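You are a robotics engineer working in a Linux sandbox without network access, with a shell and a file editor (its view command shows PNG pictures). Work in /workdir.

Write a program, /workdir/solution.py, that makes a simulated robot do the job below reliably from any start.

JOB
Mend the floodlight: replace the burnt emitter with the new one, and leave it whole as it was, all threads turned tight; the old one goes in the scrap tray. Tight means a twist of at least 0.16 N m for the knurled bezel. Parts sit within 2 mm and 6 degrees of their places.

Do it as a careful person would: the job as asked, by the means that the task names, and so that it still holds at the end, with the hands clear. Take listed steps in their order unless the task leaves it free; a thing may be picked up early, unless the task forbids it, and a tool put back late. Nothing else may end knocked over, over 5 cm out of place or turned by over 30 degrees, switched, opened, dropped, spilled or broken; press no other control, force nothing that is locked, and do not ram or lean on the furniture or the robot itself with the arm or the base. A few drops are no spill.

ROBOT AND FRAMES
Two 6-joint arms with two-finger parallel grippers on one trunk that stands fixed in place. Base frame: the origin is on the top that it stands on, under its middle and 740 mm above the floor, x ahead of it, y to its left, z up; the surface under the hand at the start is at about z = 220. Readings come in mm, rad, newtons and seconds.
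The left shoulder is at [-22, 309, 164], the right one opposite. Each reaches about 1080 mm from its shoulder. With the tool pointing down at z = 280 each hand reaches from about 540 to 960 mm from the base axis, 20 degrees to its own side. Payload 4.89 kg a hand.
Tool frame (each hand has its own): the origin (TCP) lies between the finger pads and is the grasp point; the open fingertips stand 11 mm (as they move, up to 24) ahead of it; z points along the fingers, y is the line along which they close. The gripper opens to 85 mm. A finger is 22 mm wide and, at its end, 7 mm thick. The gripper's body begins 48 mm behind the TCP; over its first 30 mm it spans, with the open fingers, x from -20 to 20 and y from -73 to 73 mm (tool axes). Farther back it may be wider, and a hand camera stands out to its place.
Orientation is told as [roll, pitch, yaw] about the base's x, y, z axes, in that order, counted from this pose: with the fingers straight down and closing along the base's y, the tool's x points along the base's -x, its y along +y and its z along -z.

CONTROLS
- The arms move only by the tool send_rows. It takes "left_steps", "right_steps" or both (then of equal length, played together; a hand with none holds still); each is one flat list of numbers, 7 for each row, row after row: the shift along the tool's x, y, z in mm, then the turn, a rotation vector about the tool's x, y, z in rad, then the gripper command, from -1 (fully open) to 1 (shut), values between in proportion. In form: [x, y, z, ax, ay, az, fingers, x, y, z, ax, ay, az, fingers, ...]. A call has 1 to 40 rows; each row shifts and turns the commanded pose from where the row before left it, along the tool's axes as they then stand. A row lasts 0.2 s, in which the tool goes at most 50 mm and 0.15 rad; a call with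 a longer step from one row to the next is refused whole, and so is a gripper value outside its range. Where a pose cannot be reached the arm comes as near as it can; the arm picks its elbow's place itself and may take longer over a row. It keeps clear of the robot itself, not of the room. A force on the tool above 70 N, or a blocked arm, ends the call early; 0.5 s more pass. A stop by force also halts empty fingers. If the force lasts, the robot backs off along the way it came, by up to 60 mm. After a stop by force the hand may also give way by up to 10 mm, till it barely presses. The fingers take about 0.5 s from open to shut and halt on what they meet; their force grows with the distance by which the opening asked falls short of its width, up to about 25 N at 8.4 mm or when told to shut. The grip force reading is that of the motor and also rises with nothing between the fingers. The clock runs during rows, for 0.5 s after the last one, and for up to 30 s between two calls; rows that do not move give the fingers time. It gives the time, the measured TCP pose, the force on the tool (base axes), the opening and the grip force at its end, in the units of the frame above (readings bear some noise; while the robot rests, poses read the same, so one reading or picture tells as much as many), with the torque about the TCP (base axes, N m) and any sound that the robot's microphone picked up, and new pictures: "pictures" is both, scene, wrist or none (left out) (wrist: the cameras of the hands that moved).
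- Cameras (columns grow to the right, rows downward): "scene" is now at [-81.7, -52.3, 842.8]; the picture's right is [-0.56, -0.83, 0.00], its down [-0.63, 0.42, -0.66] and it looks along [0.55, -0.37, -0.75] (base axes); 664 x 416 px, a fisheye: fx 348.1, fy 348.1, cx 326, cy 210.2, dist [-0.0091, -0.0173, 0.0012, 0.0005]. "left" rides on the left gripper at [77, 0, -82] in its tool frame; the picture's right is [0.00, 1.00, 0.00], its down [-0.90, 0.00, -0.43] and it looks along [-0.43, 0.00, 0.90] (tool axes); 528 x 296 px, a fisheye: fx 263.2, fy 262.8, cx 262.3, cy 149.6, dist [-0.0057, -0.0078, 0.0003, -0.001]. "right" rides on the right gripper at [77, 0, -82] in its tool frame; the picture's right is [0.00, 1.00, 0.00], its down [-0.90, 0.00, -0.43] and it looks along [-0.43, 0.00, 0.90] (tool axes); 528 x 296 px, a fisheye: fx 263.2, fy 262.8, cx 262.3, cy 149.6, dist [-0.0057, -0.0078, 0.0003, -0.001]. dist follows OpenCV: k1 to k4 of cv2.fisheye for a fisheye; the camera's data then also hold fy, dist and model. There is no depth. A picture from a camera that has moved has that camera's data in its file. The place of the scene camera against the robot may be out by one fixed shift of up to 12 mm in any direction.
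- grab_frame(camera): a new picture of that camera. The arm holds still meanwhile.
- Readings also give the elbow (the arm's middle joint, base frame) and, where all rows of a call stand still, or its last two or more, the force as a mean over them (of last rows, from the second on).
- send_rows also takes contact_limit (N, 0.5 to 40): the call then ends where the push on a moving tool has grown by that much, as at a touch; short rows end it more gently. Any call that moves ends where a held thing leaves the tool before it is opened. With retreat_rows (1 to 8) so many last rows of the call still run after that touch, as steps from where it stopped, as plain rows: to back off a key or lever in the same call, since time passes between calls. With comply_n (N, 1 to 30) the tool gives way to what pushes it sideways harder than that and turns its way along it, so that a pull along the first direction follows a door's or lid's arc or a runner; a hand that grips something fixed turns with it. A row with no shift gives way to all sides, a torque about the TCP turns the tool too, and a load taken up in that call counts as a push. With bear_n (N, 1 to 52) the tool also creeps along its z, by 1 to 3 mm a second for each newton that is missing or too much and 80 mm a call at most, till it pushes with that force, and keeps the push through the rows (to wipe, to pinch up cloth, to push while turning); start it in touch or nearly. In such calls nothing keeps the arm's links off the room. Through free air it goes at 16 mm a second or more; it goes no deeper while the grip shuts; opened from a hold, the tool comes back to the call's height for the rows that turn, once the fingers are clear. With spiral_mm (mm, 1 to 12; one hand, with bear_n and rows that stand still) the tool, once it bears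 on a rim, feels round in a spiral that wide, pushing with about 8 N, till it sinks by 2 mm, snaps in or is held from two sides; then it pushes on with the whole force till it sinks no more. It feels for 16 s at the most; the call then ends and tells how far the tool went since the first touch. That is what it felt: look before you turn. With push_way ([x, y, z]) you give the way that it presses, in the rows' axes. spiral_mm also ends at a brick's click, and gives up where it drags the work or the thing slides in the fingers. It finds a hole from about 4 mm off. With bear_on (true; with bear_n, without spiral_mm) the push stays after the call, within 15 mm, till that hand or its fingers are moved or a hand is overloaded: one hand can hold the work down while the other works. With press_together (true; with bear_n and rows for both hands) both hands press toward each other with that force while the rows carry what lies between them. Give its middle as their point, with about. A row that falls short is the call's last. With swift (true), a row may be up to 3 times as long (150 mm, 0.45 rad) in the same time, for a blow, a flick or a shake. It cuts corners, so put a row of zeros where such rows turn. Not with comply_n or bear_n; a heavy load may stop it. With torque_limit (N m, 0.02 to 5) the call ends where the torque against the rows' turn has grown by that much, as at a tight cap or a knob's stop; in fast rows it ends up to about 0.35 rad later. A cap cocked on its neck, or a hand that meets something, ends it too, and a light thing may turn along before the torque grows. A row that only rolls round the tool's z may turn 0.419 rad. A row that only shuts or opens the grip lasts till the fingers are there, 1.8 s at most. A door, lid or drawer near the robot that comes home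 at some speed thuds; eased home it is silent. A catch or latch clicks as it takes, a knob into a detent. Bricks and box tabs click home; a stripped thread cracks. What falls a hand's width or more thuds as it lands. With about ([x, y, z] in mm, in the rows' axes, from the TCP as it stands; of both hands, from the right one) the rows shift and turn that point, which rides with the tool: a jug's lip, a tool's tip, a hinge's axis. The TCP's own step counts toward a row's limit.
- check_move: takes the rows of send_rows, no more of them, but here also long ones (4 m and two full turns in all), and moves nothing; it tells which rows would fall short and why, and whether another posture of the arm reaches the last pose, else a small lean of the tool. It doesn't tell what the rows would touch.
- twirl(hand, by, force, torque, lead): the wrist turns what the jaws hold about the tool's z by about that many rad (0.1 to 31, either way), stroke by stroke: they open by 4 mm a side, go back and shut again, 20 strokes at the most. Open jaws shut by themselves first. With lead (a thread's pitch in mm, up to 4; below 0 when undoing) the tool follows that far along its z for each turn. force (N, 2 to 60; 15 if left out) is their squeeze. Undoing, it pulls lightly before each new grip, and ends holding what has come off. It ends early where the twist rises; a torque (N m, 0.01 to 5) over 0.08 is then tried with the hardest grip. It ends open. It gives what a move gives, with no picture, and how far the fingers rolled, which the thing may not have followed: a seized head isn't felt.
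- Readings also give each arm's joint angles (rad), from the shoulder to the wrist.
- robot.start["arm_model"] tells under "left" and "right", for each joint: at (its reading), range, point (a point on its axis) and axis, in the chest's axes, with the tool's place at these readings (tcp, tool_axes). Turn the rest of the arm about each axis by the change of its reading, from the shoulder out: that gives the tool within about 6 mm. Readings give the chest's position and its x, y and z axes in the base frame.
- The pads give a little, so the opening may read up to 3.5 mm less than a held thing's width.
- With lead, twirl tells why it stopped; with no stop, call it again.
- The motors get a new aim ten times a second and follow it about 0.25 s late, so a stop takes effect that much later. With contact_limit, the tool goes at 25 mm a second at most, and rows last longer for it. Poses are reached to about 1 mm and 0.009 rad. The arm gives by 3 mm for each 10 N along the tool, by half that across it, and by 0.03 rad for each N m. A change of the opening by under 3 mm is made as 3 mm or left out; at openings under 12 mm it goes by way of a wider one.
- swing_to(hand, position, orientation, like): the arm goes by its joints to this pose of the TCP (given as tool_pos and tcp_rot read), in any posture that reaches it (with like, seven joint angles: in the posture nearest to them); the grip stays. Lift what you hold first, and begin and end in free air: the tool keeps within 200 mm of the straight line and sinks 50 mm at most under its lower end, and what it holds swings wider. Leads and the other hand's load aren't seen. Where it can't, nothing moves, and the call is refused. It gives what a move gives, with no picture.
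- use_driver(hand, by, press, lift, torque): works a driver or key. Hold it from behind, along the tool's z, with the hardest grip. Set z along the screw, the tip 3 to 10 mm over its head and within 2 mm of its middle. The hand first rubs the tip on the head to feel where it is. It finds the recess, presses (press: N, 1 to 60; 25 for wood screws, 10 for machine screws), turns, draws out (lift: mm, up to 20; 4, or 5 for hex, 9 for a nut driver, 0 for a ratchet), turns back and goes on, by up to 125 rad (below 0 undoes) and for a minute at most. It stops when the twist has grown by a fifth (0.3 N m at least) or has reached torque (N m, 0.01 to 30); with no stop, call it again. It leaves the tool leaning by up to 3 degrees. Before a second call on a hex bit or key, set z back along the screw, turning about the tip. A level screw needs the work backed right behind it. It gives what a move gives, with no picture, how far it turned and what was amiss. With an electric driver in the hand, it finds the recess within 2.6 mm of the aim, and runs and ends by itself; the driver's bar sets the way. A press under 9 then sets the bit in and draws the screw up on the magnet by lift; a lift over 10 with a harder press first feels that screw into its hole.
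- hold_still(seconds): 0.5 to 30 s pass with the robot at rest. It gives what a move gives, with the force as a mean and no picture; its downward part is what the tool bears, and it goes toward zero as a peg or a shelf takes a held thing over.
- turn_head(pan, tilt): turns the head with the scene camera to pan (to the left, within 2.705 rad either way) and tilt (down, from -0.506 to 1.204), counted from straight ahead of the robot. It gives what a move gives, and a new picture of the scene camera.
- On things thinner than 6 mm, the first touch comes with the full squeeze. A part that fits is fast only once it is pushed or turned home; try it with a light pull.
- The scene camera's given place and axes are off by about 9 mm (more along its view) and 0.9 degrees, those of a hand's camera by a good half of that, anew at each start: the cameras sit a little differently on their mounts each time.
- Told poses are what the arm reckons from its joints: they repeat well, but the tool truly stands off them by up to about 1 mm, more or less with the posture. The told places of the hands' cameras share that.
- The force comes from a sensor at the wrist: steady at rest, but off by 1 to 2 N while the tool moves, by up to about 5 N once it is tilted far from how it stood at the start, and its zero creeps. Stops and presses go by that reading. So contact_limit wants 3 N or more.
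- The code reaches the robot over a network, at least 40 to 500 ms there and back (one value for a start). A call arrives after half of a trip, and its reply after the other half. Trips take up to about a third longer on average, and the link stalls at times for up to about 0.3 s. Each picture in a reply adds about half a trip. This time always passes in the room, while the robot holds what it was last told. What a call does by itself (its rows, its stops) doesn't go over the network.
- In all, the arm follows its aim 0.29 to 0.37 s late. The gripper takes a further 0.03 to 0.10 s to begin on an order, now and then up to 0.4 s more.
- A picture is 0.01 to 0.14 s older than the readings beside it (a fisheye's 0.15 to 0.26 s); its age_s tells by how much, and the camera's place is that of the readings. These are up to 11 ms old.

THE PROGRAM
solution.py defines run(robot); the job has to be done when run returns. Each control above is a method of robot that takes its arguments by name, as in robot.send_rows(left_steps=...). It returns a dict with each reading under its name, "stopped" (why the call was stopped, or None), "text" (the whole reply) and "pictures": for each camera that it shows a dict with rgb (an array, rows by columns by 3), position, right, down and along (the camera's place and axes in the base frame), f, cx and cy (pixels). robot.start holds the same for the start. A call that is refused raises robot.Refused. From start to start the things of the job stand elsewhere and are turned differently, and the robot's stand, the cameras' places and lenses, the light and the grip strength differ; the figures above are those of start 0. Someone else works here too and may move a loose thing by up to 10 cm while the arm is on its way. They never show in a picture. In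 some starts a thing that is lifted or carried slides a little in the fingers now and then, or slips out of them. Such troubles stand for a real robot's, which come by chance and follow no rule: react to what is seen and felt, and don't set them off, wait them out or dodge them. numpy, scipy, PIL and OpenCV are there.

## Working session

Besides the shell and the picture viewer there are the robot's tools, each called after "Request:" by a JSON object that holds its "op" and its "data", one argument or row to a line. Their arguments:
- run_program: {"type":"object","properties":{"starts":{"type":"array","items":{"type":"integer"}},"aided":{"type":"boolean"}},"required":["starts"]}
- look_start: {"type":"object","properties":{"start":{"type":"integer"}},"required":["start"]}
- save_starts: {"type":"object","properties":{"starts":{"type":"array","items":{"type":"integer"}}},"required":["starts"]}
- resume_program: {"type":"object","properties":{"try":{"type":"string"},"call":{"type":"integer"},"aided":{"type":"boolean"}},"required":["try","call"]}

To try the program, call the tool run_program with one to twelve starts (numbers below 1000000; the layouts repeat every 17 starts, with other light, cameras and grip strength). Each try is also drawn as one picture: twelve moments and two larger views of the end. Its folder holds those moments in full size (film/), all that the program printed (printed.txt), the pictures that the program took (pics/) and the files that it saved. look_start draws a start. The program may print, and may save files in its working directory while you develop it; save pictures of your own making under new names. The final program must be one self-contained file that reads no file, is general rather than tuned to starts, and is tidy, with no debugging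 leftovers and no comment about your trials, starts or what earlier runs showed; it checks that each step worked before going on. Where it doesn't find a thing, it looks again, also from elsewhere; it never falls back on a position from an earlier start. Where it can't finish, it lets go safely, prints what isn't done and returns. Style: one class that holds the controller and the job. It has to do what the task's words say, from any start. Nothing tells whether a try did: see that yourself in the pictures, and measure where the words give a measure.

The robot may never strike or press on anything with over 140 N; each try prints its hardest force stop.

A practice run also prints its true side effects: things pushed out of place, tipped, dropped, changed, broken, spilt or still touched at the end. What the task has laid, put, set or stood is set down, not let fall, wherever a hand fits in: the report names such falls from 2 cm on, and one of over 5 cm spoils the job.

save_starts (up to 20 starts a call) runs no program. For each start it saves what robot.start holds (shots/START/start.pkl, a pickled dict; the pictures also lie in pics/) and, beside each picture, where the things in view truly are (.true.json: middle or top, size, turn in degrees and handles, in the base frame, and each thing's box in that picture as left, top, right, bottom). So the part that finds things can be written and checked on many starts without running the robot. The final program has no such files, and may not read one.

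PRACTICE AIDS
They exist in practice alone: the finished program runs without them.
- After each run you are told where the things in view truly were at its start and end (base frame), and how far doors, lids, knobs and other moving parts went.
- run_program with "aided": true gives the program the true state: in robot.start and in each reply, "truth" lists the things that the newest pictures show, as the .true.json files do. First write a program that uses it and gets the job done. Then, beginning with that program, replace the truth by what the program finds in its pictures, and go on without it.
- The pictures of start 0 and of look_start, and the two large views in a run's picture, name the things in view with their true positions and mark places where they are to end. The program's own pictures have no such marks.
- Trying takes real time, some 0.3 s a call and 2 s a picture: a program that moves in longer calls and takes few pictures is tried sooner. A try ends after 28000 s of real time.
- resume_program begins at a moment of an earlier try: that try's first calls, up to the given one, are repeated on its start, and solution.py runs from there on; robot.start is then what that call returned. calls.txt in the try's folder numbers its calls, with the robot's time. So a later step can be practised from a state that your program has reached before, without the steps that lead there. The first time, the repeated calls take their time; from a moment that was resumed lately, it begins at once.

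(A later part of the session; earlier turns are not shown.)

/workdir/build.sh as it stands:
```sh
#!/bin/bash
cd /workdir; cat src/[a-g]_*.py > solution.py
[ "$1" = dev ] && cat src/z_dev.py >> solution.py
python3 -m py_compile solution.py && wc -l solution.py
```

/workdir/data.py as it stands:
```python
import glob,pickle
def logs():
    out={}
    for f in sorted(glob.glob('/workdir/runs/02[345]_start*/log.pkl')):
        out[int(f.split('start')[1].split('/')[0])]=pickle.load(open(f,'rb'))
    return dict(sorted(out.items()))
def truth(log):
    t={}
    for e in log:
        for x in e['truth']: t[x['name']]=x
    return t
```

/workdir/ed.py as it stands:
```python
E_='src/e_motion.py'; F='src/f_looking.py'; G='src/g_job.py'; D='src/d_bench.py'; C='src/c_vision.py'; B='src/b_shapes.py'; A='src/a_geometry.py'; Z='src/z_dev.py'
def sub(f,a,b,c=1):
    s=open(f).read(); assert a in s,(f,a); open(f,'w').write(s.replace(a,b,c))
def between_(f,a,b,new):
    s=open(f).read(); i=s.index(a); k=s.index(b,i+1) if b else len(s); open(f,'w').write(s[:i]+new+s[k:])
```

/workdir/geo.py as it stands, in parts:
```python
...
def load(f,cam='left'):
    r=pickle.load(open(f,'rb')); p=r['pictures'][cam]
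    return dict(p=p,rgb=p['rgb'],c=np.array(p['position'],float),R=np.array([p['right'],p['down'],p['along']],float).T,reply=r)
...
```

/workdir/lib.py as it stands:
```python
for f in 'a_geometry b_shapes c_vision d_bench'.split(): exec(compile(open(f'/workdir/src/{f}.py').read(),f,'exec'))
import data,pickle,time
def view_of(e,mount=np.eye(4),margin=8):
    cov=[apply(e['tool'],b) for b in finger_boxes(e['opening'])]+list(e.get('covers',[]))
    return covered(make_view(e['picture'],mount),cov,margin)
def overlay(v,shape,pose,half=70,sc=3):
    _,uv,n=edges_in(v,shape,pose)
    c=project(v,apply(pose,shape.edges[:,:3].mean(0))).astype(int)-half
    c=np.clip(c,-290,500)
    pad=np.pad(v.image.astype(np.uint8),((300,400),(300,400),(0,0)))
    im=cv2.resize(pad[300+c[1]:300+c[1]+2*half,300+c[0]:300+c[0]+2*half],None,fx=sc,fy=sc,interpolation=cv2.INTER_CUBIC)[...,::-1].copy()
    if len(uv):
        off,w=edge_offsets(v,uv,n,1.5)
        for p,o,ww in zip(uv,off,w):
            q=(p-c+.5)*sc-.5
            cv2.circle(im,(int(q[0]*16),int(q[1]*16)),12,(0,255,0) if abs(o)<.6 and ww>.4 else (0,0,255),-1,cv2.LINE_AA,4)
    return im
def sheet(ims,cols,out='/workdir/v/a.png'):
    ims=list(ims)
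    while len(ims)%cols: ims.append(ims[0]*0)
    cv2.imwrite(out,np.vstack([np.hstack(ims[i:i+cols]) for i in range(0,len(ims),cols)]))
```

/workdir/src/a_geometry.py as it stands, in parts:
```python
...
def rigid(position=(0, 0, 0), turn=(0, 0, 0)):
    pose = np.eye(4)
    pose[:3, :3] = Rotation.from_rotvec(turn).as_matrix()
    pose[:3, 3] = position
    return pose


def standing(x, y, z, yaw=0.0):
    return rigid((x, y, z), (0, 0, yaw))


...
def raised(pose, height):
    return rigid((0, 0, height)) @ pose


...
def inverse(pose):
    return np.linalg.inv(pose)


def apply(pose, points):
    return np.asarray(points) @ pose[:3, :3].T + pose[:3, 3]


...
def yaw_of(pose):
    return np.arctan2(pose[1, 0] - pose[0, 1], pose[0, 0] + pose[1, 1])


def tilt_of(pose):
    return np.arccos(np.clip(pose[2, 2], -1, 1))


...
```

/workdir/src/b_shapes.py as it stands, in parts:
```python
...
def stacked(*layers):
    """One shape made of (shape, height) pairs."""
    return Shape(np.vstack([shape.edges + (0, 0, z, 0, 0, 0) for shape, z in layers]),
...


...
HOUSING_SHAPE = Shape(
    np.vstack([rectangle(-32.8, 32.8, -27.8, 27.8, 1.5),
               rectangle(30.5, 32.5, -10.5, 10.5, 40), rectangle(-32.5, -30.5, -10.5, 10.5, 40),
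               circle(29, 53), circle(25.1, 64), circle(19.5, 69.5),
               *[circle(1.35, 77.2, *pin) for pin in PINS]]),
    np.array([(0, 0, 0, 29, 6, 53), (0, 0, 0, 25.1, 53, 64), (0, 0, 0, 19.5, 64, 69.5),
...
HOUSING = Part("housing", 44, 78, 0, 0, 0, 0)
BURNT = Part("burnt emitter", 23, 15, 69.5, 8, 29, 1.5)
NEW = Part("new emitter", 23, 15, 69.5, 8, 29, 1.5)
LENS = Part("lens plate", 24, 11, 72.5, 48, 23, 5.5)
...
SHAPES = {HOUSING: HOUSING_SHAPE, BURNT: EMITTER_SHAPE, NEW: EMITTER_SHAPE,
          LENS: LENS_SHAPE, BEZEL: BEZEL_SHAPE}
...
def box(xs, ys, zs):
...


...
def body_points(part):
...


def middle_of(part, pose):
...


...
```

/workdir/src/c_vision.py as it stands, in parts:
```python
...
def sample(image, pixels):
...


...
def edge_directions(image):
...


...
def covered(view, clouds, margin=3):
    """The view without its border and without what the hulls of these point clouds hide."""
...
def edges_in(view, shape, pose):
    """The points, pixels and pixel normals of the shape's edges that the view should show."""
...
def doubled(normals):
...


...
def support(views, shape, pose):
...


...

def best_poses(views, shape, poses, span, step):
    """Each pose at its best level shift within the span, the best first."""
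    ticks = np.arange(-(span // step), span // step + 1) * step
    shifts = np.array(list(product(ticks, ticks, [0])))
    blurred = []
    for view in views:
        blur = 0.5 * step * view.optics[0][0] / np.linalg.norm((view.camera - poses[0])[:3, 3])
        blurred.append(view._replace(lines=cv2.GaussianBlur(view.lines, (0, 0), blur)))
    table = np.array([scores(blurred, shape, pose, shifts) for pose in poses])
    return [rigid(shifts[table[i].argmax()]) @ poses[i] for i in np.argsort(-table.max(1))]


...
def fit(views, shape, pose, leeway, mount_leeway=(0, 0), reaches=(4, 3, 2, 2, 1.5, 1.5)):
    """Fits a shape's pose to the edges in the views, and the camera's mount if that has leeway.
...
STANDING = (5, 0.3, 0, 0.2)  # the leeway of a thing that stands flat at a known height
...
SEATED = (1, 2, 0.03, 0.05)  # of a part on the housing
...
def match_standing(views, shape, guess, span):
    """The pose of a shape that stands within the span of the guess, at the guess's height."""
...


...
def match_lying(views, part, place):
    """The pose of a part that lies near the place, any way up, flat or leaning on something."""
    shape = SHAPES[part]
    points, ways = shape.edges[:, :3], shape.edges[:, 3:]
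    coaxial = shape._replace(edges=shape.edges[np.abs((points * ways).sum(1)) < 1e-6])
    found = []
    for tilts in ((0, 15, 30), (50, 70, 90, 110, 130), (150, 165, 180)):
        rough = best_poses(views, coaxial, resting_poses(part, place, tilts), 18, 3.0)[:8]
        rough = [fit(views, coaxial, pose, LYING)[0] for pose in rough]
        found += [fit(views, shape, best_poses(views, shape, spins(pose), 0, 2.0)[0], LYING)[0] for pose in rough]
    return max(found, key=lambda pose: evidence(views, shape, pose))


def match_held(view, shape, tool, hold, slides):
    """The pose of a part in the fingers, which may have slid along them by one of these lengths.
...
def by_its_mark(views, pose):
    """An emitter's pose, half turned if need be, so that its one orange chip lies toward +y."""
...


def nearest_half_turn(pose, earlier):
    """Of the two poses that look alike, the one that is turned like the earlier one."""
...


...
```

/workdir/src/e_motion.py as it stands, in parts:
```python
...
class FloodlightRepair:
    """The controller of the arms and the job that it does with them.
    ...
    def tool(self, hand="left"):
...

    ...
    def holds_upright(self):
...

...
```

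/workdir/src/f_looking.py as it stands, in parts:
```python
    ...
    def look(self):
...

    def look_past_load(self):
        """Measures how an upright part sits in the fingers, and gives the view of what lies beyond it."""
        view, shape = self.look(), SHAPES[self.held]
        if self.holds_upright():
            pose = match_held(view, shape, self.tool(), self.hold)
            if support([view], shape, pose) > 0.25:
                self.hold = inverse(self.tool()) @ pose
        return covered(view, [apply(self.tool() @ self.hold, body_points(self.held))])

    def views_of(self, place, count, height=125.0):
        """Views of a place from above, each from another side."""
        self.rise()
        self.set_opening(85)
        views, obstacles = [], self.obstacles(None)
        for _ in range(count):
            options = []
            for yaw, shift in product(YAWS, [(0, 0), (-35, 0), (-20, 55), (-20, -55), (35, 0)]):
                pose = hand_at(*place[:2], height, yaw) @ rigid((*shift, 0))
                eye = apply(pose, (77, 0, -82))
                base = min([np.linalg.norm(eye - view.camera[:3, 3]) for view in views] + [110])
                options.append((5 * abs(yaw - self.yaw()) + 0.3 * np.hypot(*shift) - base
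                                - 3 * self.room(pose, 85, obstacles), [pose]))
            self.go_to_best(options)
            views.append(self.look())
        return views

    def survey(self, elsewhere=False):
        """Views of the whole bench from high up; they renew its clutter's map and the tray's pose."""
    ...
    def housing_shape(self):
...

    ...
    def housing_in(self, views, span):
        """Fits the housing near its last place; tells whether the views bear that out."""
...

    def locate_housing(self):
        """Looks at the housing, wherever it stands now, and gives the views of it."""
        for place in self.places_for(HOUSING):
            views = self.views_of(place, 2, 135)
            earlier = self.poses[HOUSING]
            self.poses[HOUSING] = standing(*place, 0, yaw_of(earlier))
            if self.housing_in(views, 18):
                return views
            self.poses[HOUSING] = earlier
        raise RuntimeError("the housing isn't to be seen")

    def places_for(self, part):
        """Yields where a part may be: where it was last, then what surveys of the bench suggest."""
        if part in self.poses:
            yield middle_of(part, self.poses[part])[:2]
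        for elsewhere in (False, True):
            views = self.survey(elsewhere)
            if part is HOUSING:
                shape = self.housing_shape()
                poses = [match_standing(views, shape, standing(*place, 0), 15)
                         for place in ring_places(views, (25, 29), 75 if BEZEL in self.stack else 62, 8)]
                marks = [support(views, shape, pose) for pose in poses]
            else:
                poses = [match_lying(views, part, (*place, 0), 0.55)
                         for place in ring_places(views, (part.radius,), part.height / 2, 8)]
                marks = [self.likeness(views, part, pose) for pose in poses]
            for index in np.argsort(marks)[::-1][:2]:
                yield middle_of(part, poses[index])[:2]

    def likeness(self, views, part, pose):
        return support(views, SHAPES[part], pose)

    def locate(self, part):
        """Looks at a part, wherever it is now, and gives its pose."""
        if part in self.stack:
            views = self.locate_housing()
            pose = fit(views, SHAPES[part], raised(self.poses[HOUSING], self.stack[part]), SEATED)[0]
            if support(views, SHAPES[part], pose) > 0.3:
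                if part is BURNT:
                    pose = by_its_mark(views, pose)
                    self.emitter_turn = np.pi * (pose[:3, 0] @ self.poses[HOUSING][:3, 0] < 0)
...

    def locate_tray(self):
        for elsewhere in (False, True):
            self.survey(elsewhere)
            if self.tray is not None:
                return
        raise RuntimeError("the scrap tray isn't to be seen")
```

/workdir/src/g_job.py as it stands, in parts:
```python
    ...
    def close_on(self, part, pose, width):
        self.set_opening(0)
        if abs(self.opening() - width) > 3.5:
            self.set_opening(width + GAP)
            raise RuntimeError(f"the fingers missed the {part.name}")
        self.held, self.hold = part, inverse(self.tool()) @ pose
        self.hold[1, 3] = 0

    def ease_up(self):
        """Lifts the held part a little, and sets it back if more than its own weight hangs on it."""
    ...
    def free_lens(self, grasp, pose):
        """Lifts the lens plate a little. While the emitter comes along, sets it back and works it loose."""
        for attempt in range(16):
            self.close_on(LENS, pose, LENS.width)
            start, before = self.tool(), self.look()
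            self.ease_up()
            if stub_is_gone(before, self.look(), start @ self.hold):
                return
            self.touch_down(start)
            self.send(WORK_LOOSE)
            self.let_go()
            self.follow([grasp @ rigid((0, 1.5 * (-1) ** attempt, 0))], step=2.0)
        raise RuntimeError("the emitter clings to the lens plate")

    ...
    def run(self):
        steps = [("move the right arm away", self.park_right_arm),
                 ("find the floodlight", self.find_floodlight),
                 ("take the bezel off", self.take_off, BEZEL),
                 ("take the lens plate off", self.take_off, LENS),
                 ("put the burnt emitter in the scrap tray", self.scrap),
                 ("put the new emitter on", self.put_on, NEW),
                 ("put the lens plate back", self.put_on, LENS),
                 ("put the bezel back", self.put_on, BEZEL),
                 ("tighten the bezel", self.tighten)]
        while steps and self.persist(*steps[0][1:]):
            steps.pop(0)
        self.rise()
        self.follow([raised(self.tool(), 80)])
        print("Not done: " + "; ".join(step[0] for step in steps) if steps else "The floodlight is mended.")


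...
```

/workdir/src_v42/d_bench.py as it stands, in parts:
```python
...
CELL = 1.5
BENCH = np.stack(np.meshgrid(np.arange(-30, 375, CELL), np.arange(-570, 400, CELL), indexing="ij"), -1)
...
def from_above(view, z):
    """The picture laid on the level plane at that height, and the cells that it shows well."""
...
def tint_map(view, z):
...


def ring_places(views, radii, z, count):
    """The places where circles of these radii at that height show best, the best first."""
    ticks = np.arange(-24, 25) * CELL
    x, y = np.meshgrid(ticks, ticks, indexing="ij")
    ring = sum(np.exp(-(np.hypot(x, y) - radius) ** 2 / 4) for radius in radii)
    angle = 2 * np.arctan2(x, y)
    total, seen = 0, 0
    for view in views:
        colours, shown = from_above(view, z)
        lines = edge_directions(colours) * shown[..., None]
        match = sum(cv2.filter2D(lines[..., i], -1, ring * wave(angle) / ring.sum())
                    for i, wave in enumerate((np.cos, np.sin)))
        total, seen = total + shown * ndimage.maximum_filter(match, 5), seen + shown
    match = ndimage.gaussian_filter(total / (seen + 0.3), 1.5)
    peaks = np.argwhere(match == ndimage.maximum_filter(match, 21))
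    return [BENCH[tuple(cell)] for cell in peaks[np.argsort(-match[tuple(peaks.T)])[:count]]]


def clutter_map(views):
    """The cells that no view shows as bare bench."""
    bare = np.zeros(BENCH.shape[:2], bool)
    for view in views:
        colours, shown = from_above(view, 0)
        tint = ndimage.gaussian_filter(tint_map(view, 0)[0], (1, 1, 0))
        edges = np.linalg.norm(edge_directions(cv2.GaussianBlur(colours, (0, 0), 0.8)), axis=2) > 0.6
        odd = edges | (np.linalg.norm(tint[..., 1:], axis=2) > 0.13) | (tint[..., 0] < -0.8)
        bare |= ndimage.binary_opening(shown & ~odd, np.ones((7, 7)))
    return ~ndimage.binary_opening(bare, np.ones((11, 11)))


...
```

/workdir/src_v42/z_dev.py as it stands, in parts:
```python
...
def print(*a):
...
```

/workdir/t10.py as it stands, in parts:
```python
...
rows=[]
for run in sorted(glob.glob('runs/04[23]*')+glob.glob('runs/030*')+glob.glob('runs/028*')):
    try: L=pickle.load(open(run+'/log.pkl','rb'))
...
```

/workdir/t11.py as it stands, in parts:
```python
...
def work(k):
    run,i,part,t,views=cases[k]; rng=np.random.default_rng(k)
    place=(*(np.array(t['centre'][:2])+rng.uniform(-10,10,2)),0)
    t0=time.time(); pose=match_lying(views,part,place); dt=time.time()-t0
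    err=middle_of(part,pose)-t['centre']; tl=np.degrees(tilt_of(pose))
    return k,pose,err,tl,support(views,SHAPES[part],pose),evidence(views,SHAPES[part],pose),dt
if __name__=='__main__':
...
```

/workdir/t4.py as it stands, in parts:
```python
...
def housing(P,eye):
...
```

```bash
cd /workdir && cat > e4.py <<'E'
from ed import *
sub(C,'18, 3.0)[:8]','18, 3.0)[:6]')
between_(D,'def ring_places','def clutter_map','''def peaks_of(marks, count):
    """The places where a map of the bench is highest within 15 mm, the highest first."""
    peaks = np.argwhere(marks == ndimage.maximum_filter(marks, 21))
    return [BENCH[tuple(cell)] for cell in peaks[np.argsort(-marks[tuple(peaks.T)])[:count]]]


def ring_places(views, radii, z, count):
    """The places where circles of these radii at that height show best."""
    ticks = np.arange(-24, 25) * CELL
    x, y = np.meshgrid(ticks, ticks, indexing="ij")
    ring = sum(np.exp(-(np.hypot(x, y) - radius) ** 2 / 4) for radius in radii)
    angle = 2 * np.arctan2(x, y)
    total, seen = 0, 0
    for view in views:
        colours, shown = from_above(view, z)
        lines = edge_directions(colours) * shown[..., None]
        match = sum(cv2.filter2D(lines[..., i], -1, ring * wave(angle) / ring.sum())
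                    for i, wave in enumerate((np.cos, np.sin)))
        total, seen = total + shown * ndimage.maximum_filter(match, 5), seen + shown
    return peaks_of(ndimage.gaussian_filter(total / (seen + 0.3), 1.5), count)


def blob_places(views, z, count):
    """The places where something of a part's size is darker or greyer than what lies around it."""
    total, seen = 0, 0
    for view in views:
        tint, shown = tint_map(view, z)
        total, seen = total + shown * np.maximum(tint @ (-0.2, -1, 1), 0), seen + shown
    odd = total / (seen + 0.3)
    return peaks_of(ndimage.gaussian_filter(odd, 9) - ndimage.gaussian_filter(odd, 20), count)


''')
between_(F,'    def look_past_load','    def views_of','''    def measure_hold(self, slides):
        """Measures how an upright part sits in the fingers, and gives the view of it."""
        view, shape = self.look(), SHAPES[self.held]
        if self.holds_upright():
            pose = match_held(view, shape, self.tool(), self.hold, slides)
            if support([view], shape, pose) > 0.25:
                self.hold = inverse(self.tool()) @ pose
        return view

    def look_past_load(self):
        view = self.measure_hold(range(-3, 11))
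        return covered(view, [apply(self.tool() @ self.hold, body_points(self.held))])

''')
between_(F,'    def locate_housing','    def locate_tray','''    def locate_housing(self):
        """Looks at the housing, wherever it stands now, and gives the views of it."""
        for place in self.places_for(HOUSING):
            views = self.views_of(place, 2, 135)
            earlier = self.poses[HOUSING]
            self.poses[HOUSING] = standing(*place[:2], 0, yaw_of(earlier))
            if self.housing_in(views, 18):
                return views
            self.poses[HOUSING] = earlier
        raise RuntimeError("the housing isn't to be seen")

    def without_others(self, views, part, on_housing=False):
        """The views with the other known things blanked out, since they look much like the part."""
        clouds = [apply(pose, body_points(other)) for other, pose in self.poses.items()
                  if other not in (part, HOUSING) and other not in self.stack]
        if not on_housing:
            clouds.append(apply(self.poses[HOUSING], self.housing_shape().edges[::2, :3]))
        return [covered(view, clouds) for view in views]

    def match_loose(self, views, part, place):
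        """(support, pose) of a loose part near the place, on the bench or dropped on the housing."""
        choices = []
        for floor in (0, part.seat):
            if not floor or np.linalg.norm(place[:2] - self.poses[HOUSING][:2, 3]) < 40:
                shown = self.without_others(views, part, on_housing=floor > 0)
                pose = match_lying(shown, part, (*place[:2], floor))
                sunk = apply(pose, body_points(part))[:, 2].min() < floor - 4
                choices.append((0 if sunk else support(shown, SHAPES[part], pose), pose))
        return max(choices, key=lambda choice: choice[0])

    def places_for(self, part):
        """Yields where a part may be: where it was last, then what surveys of the bench suggest."""
        if part in self.poses:
            yield middle_of(part, self.poses[part])
        for elsewhere in (False, True):
            views = self.survey(elsewhere)
            if part is HOUSING:
                shape = self.housing_shape()
                poses = [match_standing(views, shape, standing(*place, 0), 15)
                         for place in ring_places(views, (25, 29), 75 if BEZEL in self.stack else 62, 8)]
                choices = [(support(views, shape, pose), pose) for pose in poses]
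            else:
                shown = self.without_others(views, part)
                places = ring_places(shown, (part.radius,), part.height / 2, 6) + blob_places(shown, 20, 4)
                choices = [self.match_loose(views, part, place) for place in places + [self.poses[HOUSING][:2, 3]]]
            for _, pose in sorted(choices, key=lambda choice: -choice[0])[:3]:
                yield middle_of(part, pose)

    def locate(self, part):
        """Looks at a part, wherever it is now, and gives its pose."""
        if part in self.stack:
            views = self.locate_housing()
            pose = fit(views, SHAPES[part], raised(self.poses[HOUSING], self.stack[part]), SEATED)[0]
            if support(views, SHAPES[part], pose) > 0.3:
                if part is BURNT:
                    pose = by_its_mark(views, pose)
                    self.emitter_turn = np.pi * (pose[:3, 0] @ self.poses[HOUSING][:3, 0] < 0)
                self.poses[part] = pose
                return pose
            del self.stack[part]
        for place in self.places_for(part):
            views = self.views_of(place, 2, 125 + 25 * (place[2] > 50))
            mark, pose = self.match_loose(views, part, place)
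            if mark > 0.45:
                if part is NEW:
                    pose = by_its_mark(views, pose)
                elif part in self.poses:
                    pose = nearest_half_turn(pose, self.poses[part])
                self.poses[part] = pose
                return pose
        raise RuntimeError(f"the {part.name} isn't to be seen")

''')
sub(G,'''        self.hold[1, 3] = 0
''','''        self.hold[1, 3] = 0
        return self.measure_hold([0])
''')
sub(G,'''            self.close_on(LENS, pose, LENS.width)
            start, before = self.tool(), self.look()
''','''            before = self.close_on(LENS, pose, LENS.width)
            start = self.tool()
''')
sub(G,'''                 ("take the bezel off"''','''                 ("find the new emitter", self.locate, NEW),
                 ("take the bezel off"''')
E
python3 e4.py; ./build.sh dev; cat > t12.py <<'E'
import sys,glob,pickle,time
exec(''.join(open(f).read() for f in sorted(glob.glob('src/[a-g]_*.py'))))
from lib import view_of,overlay,sheet
from multiprocessing import Pool
np.set_printoptions(suppress=True,precision=1,linewidth=200)
TN={BEZEL:'knurled bezel',LENS:'lens plate',BURNT:'burnt emitter',NEW:'emitter'}
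P={p.name:p for p in SHAPES}
class R: start={}
def work(a):
    run,i,pn=a; part=P[pn]
    L=pickle.load(open(glob.glob(f'runs/{run}*')[0]+'/log.pkl','rb'))
    es=[]
    while L[i-1+len(es)]['tag'].endswith('survey'):
        es.append(L[i-1+len(es)])
        if i-1+len(es)>=len(L) or len(es)==3: break
    e=es[0]; j=FloodlightRepair(R)
    j.poses={P[k]:v for k,v in e['poses'].items()}; j.stack={P[k]:v for k,v in e['stack'].items()}
    mount=e['mount']
    if HOUSING not in j.poses: j.poses[HOUSING]=L[10]['poses']['housing']; mount=L[10]['mount']
    views=[view_of(q,mount,3) for q in es]
    t=[t for q in es for t in q['truth'] if t['name']==TN[part]][0]; c=np.array(t['centre'][:2])
    t0=time.time()
    shown=j.without_others(views,part)
    rp=ring_places(shown,(part.radius,),part.height/2,6); bp=blob_places(shown,20,4)
    near=lambda ps:[(k,int(np.linalg.norm(p-c))) for k,p in enumerate(ps) if np.linalg.norm(p-c)<25]
    ch=sorted([j.match_loose(views,part,p) for p in rp+bp+[j.poses[HOUSING][:2,3]]],key=lambda c:-c[0])
    good=[(k,round(float(s),2),int(np.degrees(tilt_of(p)))) for k,(s,p) in enumerate(ch) if np.linalg.norm(middle_of(part,p)[:2]-c)<8]
    other=[(round(float(s),2),middle_of(part,p).astype(int).tolist(),int(np.degrees(tilt_of(p)))) for s,p in ch if np.linalg.norm(middle_of(part,p)[:2]-c)>=8][:2]
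    return f"{run} p{i} {pn} t{t['tilt']} ring{near(rp)} blob{near(bp)} good{good[:1]} other{other} {time.time()-t0:.0f}s"
if __name__=='__main__':
    A=[(a.split(':')[0],int(a.split(':')[1]),{'B':'bezel','L':'lens plate','N':'new emitter','U':'burnt emitter'}[a.split(':')[2]]) for a in sys.argv[1:]]
    for r in Pool(2).imap(work,A): print(r,flush=True)
E
time OMP_NUM_THREADS=1 python3 t12.py 043_start7:22:B 045:11:B 046:11:L 048:40:N 048:40:U 048:40:L 043_start0:1:N 043_start5:1:N 043_start7:1:N 042_start4:1:N
```

```text
1411 solution.py
043_start7 p22 bezel t90 ring[(0, 5)] blob[(1, 2)] good[(0, 0.79, 91)] other[(0.57, [58, 107, 97], 44), (0.4, [167, -37, 50], 67)] 39s
045 p11 bezel t90 ring[(2, 7)] blob[(1, 10)] good[(0, 0.78, 90)] other[(0.57, [245, -344, 46], 88), (0.37, [158, -34, 29], 106)] 38s
046 p11 lens plate t90 ring[] blob[] good[] other[(0.81, [-19, -105, 36], 45), (0.66, [270, -30, 21], 95)] 27s
048 p40 new emitter t149 ring[(0, 4)] blob[] good[(0, 0.84, 148)] other[(0.82, [-25, -109, 31], 135), (0.52, [47, -89, 35], 93)] 27s
048 p40 burnt emitter t0 ring[(0, 2)] blob[] good[(2, 0.62, 0)] other[(0.84, [253, 109, 7], 148), (0.82, [-25, -109, 31], 135)] 26s
048 p40 lens plate t0 ring[(0, 2)] blob[] good[(1, 0.65, 1)] other[(0.8, [-33, -103, 22], 44), (0.61, [271, -29, 30], 95)] 28s
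043_start0 p1 new emitter t14 ring[(0, 2)] blob[] good[(1, 0.65, 13)] other[(0.81, [-25, -98, 31], 134), (0.65, [127, -208, 81], 170)] 27s
043_start5 p1 new emitter t24 ring[(0, 1)] blob[] good[(1, 0.78, 22)] other[(0.83, [-21, -117, 31], 135), (0.56, [129, -123, 76], 170)] 28s
043_start7 p1 new emitter t12 ring[(0, 3)] blob[] good[(0, 0.73, 12)] other[(0.61, [65, 103, 82], 175), (0.51, [231, 289, 9], 157)] 30s
042_start4 p1 new emitter t11 ring[(0, 2)] blob[] good[(1, 0.72, 10)] other[(0.82, [-28, -95, 31], 135), (0.55, [144, -197, 78], 169)] 27s
real	2m29.925s
user	4m55.719s
sys	0m0.710s
```

```bash
cd /workdir && cat > e5.py <<'E'
from ed import *
sub(C,'''def best_poses(''','''def likeness(views, shape, pose):
    """Like the support, with edges of each direction counting alike, so that no straight line passes."""
    total, count = np.zeros(4), np.full(4, 4.0)
    for view in views:
        _, pixels, normals = edges_in(view, shape, pose)
        if len(pixels):
            ways = (np.arctan2(*normals.T) * 4 / np.pi // 1 % 4).astype(int)
            total += np.bincount(ways, (sample(view.lines, pixels[None])[0] * doubled(normals)).sum(1), 4)
            count += np.bincount(ways, minlength=4)
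    return np.sort(total / count)[:2].mean()


def best_poses(''')
sub(F,'''(0 if sunk else support(shown,''','''(0 if sunk else likeness(shown,''')
sub(F,'''"""(support, pose) of''','''"""(likeness, pose) of''')
sub(F,'''                places = ring_places(shown, (part.radius,), part.height / 2, 6) + blob_places(shown, 20, 4)
                choices = [self.match_loose(views, part, place) for place in places + [self.poses[HOUSING][:2, 3]]]
''','''                places = ring_places(shown, (part.radius,), part.height / 2, 5)
                if part in self.poses:
                    last = self.poses[part][:2, 3]
                    places += sorted(blob_places(shown, 20, 14), key=lambda place: np.linalg.norm(place - last))[:4]
                    places.append(self.poses[HOUSING][:2, 3])
                choices = [self.match_loose(views, part, place) for place in places]
''')
sub('t12.py','''bp=blob_places(shown,20,4)''','''bp=sorted(blob_places(shown,20,14),key=lambda p:np.linalg.norm(p-j.poses.get(part,j.poses[HOUSING])[:2,3]))[:4]''')
sub('t11.py','support(views,SHAPES[part],pose),evid','likeness(views,SHAPES[part],pose),evid')
E
python3 e5.py; time OMP_NUM_THREADS=1 python3 t12.py 043_start7:22:B 045:11:B 046:11:L 048:40:N 048:40:U 048:40:L 043_start0:1:N 043_start5:1:N 043_start7:1:N 042_start4:1:N; sed -i 's/Pool(8)/Pool(2)/' t11.py; OMP_NUM_THREADS=1 python3 t11.py
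```

```text
043_start7 p22 bezel t90 ring[(0, 5)] blob[(0, 2)] good[(0, 0.67, 91)] other[(0.19, [167, -37, 50], 67), (0.07, [212, -107, 47], 97)] 42s
045 p11 bezel t90 ring[(2, 7)] blob[(0, 10)] good[(0, 0.58, 90)] other[(0.44, [245, -344, 46], 88), (0.39, [45, -107, 33], 92)] 39s
046 p11 lens plate t90 ring[] blob[(0, 2)] good[(0, 0.33, 89)] other[(0.3, [144, -39, 21], 127), (0.25, [232, -234, 97], 137)] 26s
048 p40 new emitter t149 ring[(0, 4)] blob[(0, 6)] good[(0, 0.79, 148)] other[(0.23, [194, 290, 8], 165), (0.19, [227, -228, 90], 137)] 27s
048 p40 burnt emitter t0 ring[(0, 2)] blob[] good[(1, 0.59, 0)] other[(0.79, [253, 109, 7], 148), (0.37, [229, 291, 9], 155)] 27s
048 p40 lens plate t0 ring[(0, 2)] blob[(0, 1)] good[(0, 0.62, 1)] other[(0.43, [43, -104, 7], 168), (0.21, [232, -233, 97], 137)] 26s
043_start0 p1 new emitter t14 ring[(0, 2)] blob[(2, 10)] good[(0, 0.59, 13)] other[(0.58, [127, -208, 81], 170), (0.39, [48, -105, 16], 33)] 27s
043_start5 p1 new emitter t24 ring[(0, 1)] blob[(1, 2)] good[(0, 0.73, 22)] other[(0.49, [129, -123, 76], 170), (0.4, [44, -107, 5], 162)] 28s
043_start7 p1 new emitter t12 ring[(0, 3)] blob[] good[(0, 0.69, 12)] other[(0.46, [65, 103, 82], 175), (0.38, [231, 289, 9], 157)] 29s
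042_start4 p1 new emitter t11 ring[(0, 2)] blob[(1, 4)] good[(0, 0.66, 10)] other[(0.49, [144, -197, 78], 169), (0.44, [48, -106, 7], 170)] 29s
    043_start7 20 bezel 90 tilt 90 err [ 0.3 -1.7 -0.4] s 0.73 ev 255
    045_start10 8 bezel 90 tilt 91 err [-1.7  0.7 -0.1] s 0.68 ev 259
    045_start10 9 bezel 90 tilt 91 err [-1.8  0.8 -0.1] s 0.73 ev 248
    045_start10 16 bezel 180 tilt 179 err [-1.2  0.4 -0.3] s 0.75 ev 286
    045_start10 17 bezel 180 tilt 179 err [-1.   0.5 -0.6] s 0.73 ev 281
    046_start10 8 lens plate 90 tilt 90 err [-1.4 -0.2  0.7] s 0.55 ev 142
    046_start10 9 lens plate 90 tilt 91 err [-1.4 -0.3 -0.7] s 0.48 ev 169
    046_start10 17 lens plate 180 tilt 179 err [-1.2 -0.1 -0.5] s 0.68 ev 141
    046_start10 18 lens plate 180 tilt 179 err [-1.6 -0.   0.2] s 0.70 ev 148
    048_start10 35 new emitter 149 tilt 149 err [-2.1 -0.2 -1.3] s 0.74 ev 155
    048_start10 36 new emitter 149 tilt 148 err [-2.3  0.8  0.9] s 0.83 ev 170
    048_start10 37 new emitter 149 tilt 149 err [-2.   0.8  0.3] s 0.84 ev 173
    048_start10 38 new emitter 149 tilt 148 err [-2.2  0.9 -0.1] s 0.80 ev 167
bezel 16 z 0.04 0.33 s 0.76 t 2.4
lens plate 22 z -0.27 0.32 s 0.73 t 1.7
burnt emitter 9 z -0.2 0.45 s 0.76 t 1.8
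new emitter 17 z -0.05 0.46 s 0.82 t 1.6
real	2m32.836s
user	4m59.763s
sys	0m0.562s
```

```bash
cd /workdir && cat > t13.py <<'E'
from lib import *
import sys,glob
from multiprocessing import Pool
np.set_printoptions(suppress=True,precision=1,linewidth=200)
cases=[]; rng=np.random.default_rng(0)
for run in sorted(glob.glob('runs/04[2-9]*')):
    try: L=pickle.load(open(run+'/log.pkl','rb'))
    except Exception: continue
    for i in range(len(L)-1):
        e,f=L[i],L[i+1]
        if e['tag'].endswith('views_of') and f['tag']==e['tag'] and 'find_fl' not in e['tag']:
            for t in f['truth']:
                if t['name'] in('white keypad','ribbed block','scrap tray','blue balun carton') and all(np.linalg.norm(q['tool'][:2,3]-t['centre'][:2])<105 for q in(e,f)):
                    others=[u for u in f['truth'] if u['name'] in('knurled bezel','lens plate','burnt emitter','emitter','floodlight housing')]
                    clouds=[np.array(u['centre'])+box(*[(-s/2,s/2) for s in (u['size'][0]*.9,u['size'][1]*.9,u['size'][2])]) for u in others]
                    cases.append((run[5:],i+1,t,[covered(view_of(q,q['mount'],3),clouds) for q in(e,f)]))
names={}
for k in rng.permutation(len(cases)): names.setdefault(cases[k][2]['name'],[]).append(k)
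pick=[k for n,v in names.items() for k in v[:10]]
def work(a):
    k,part=a; run,i,t,views=cases[k]; rng=np.random.default_rng(k)
    place=(*(np.array(t['centre'][:2])+rng.uniform(-20,20,2)),0)
    pose=match_lying(views,part,place)
    return round(likeness(views,SHAPES[part],pose),2),run,i,t['name'],part.name,int(np.degrees(tilt_of(pose))),int(apply(pose,body_points(part))[:,2].min())
if __name__=='__main__':
    print({n:len(v) for n,v in names.items()})
    R=Pool(2).map(work,[(k,p) for k in pick for p in (NEW,LENS,BEZEL)])
    for r in sorted(R,reverse=True)[:12]: print(r)
E
time OMP_NUM_THREADS=1 python3 t13.py
```

```text
{'ribbed block': 53, 'blue balun carton': 30, 'scrap tray': 9, 'white keypad': 3}
(np.float64(0.34), '043_start7', 121, 'blue balun carton', 'new emitter', 163, -6)
(np.float64(0.33), '043_start1', 39, 'white keypad', 'new emitter', 92, 10)
(np.float64(0.31), '043_start7', 47, 'blue balun carton', 'new emitter', 136, 17)
(np.float64(0.28), '043_start7', 47, 'blue balun carton', 'bezel', 93, 10)
(np.float64(0.27), '043_start7', 69, 'blue balun carton', 'bezel', 90, 2)
(np.float64(0.25), '048_start10', 33, 'ribbed block', 'new emitter', 145, 0)
(np.float64(0.25), '043_start7', 38, 'blue balun carton', 'new emitter', 151, 12)
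(np.float64(0.25), '042_start8', 48, 'ribbed block', 'bezel', 90, -5)
(np.float64(0.24), '043_start7', 39, 'blue balun carton', 'new emitter', 129, -5)
(np.float64(0.24), '043_start5', 34, 'scrap tray', 'bezel', 73, 17)
(np.float64(0.23), '043_start7', 121, 'blue balun carton', 'bezel', 75, 11)
(np.float64(0.23), '043_start7', 102, 'blue balun carton', 'lens plate', 130, -5)
real	1m23.668s
user	2m37.282s
sys	0m1.020s
```

```bash
cd /workdir && cat > t14.py <<'E'
from lib import *
import sys,glob
P={p.name:p for p in SHAPES}
out={}
for run in sorted(glob.glob('runs/04[238]*')+glob.glob('runs/028*')+glob.glob('runs/030*6')):
    L=pickle.load(open(run+'/log.pkl','rb'))
    for i,e in enumerate(L[:-1]):
        if not e['tag'].endswith('seat/look_past_load'): continue
        n=L[i+1]; part=P[e['held']]
        hold=n['hold'] if n['held']==e['held'] or not n['held'] else e['hold']
        v=covered(view_of(e,e['mount'],3),[apply(e['tool']@hold,body_points(part))])
        shape=stacked((HOUSING_SHAPE,0),*[(SHAPES[P[k]],z) for k,z in e['stack'].items()])
        pose=fit([v],shape,n['poses']['housing'],(0.5,0.3,0,0.02))[0]
        c=len(edges_in(v,shape,pose)[0]); s=support([v],shape,pose)
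        second=L[i-1]['tag']==e['tag']
        far=max(support([v],shape,fit([v],shape,rigid((30*np.cos(a),30*np.sin(a),0))@pose,STANDING)[0]) for a in range(6))
        out.setdefault((part.name,second),[]).append((c/len(shape.edges),s,s*max(c,.4*len(shape.edges))/c,far))
for k,v in sorted(out.items()):
    v=np.array(v); print(k,len(v),'share',v[:,0].min().round(2),v[:,0].mean().round(2),'support',v[:,1].min().round(2),v[:,1].mean().round(2),'plain',v[:,2].min().round(2),v[:,2].mean().round(2),'moved',v[:,3].max().round(2))
E
python3 t14.py
```

```text
('bezel', False) 12 share 0.39 0.44 support 0.7 0.77 plain 0.7 0.77 moved 0.09
('bezel', True) 12 share 0.23 0.25 support 0.31 0.39 plain 0.5 0.63 moved 0.08
('lens plate', False) 12 share 0.68 0.72 support 0.63 0.69 plain 0.63 0.69 moved 0.06
('lens plate', True) 16 share 0.46 0.48 support 0.57 0.61 plain 0.57 0.61 moved 0.11
('new emitter', False) 12 share 0.87 0.93 support 0.53 0.61 plain 0.53 0.61 moved 0.12
('new emitter', True) 18 share 0.6 0.65 support 0.51 0.6 plain 0.51 0.6 moved 0.16
```

```bash
cd /workdir; ls; wc -l src/*.py; cat build.sh; cat ed.py
```

```text
P14.pkl
P14b.pkl
__pycache__
base_dev.py
build.sh
collect.py
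crop.py
data.py
e1.py
e2.py
e3.py
e4.py
e5.py
ed.py
exp.py
exp_head.py
geo.py
last.sh
lib.py
mkx.py
mont.py
mounts.pkl
pics
pl.sh
runs
shots
show.py
solution.py
src
src_v42
start0
summ.py
t1.py
t10.py
t11.py
t12.py
t13.py
t14.py
t2.py
t3.py
t4.py
t5.py
t6.py
t7.py
t8.py
t9.py
v
vis0.py
x.sh
xbase.py
zoom.py
  111 src/a_geometry.py
  137 src/b_shapes.py
  278 src/c_vision.py
  106 src/d_bench.py
  213 src/e_motion.py
  177 src/f_looking.py
  345 src/g_job.py
   60 src/z_dev.py
 1427 total
#!/bin/bash
cd /workdir; cat src/[a-g]_*.py > solution.py
[ "$1" = dev ] && cat src/z_dev.py >> solution.py
python3 -m py_compile solution.py && wc -l solution.py
E_='src/e_motion.py'; F='src/f_looking.py'; G='src/g_job.py'; D='src/d_bench.py'; C='src/c_vision.py'; B='src/b_shapes.py'; A='src/a_geometry.py'; Z='src/z_dev.py'
def sub(f,a,b,c=1):
    s=open(f).read(); assert a in s,(f,a); open(f,'w').write(s.replace(a,b,c))
def between_(f,a,b,new):
    s=open(f).read(); i=s.index(a); k=s.index(b,i+1) if b else len(s); open(f,'w').write(s[:i]+new+s[k:])
```

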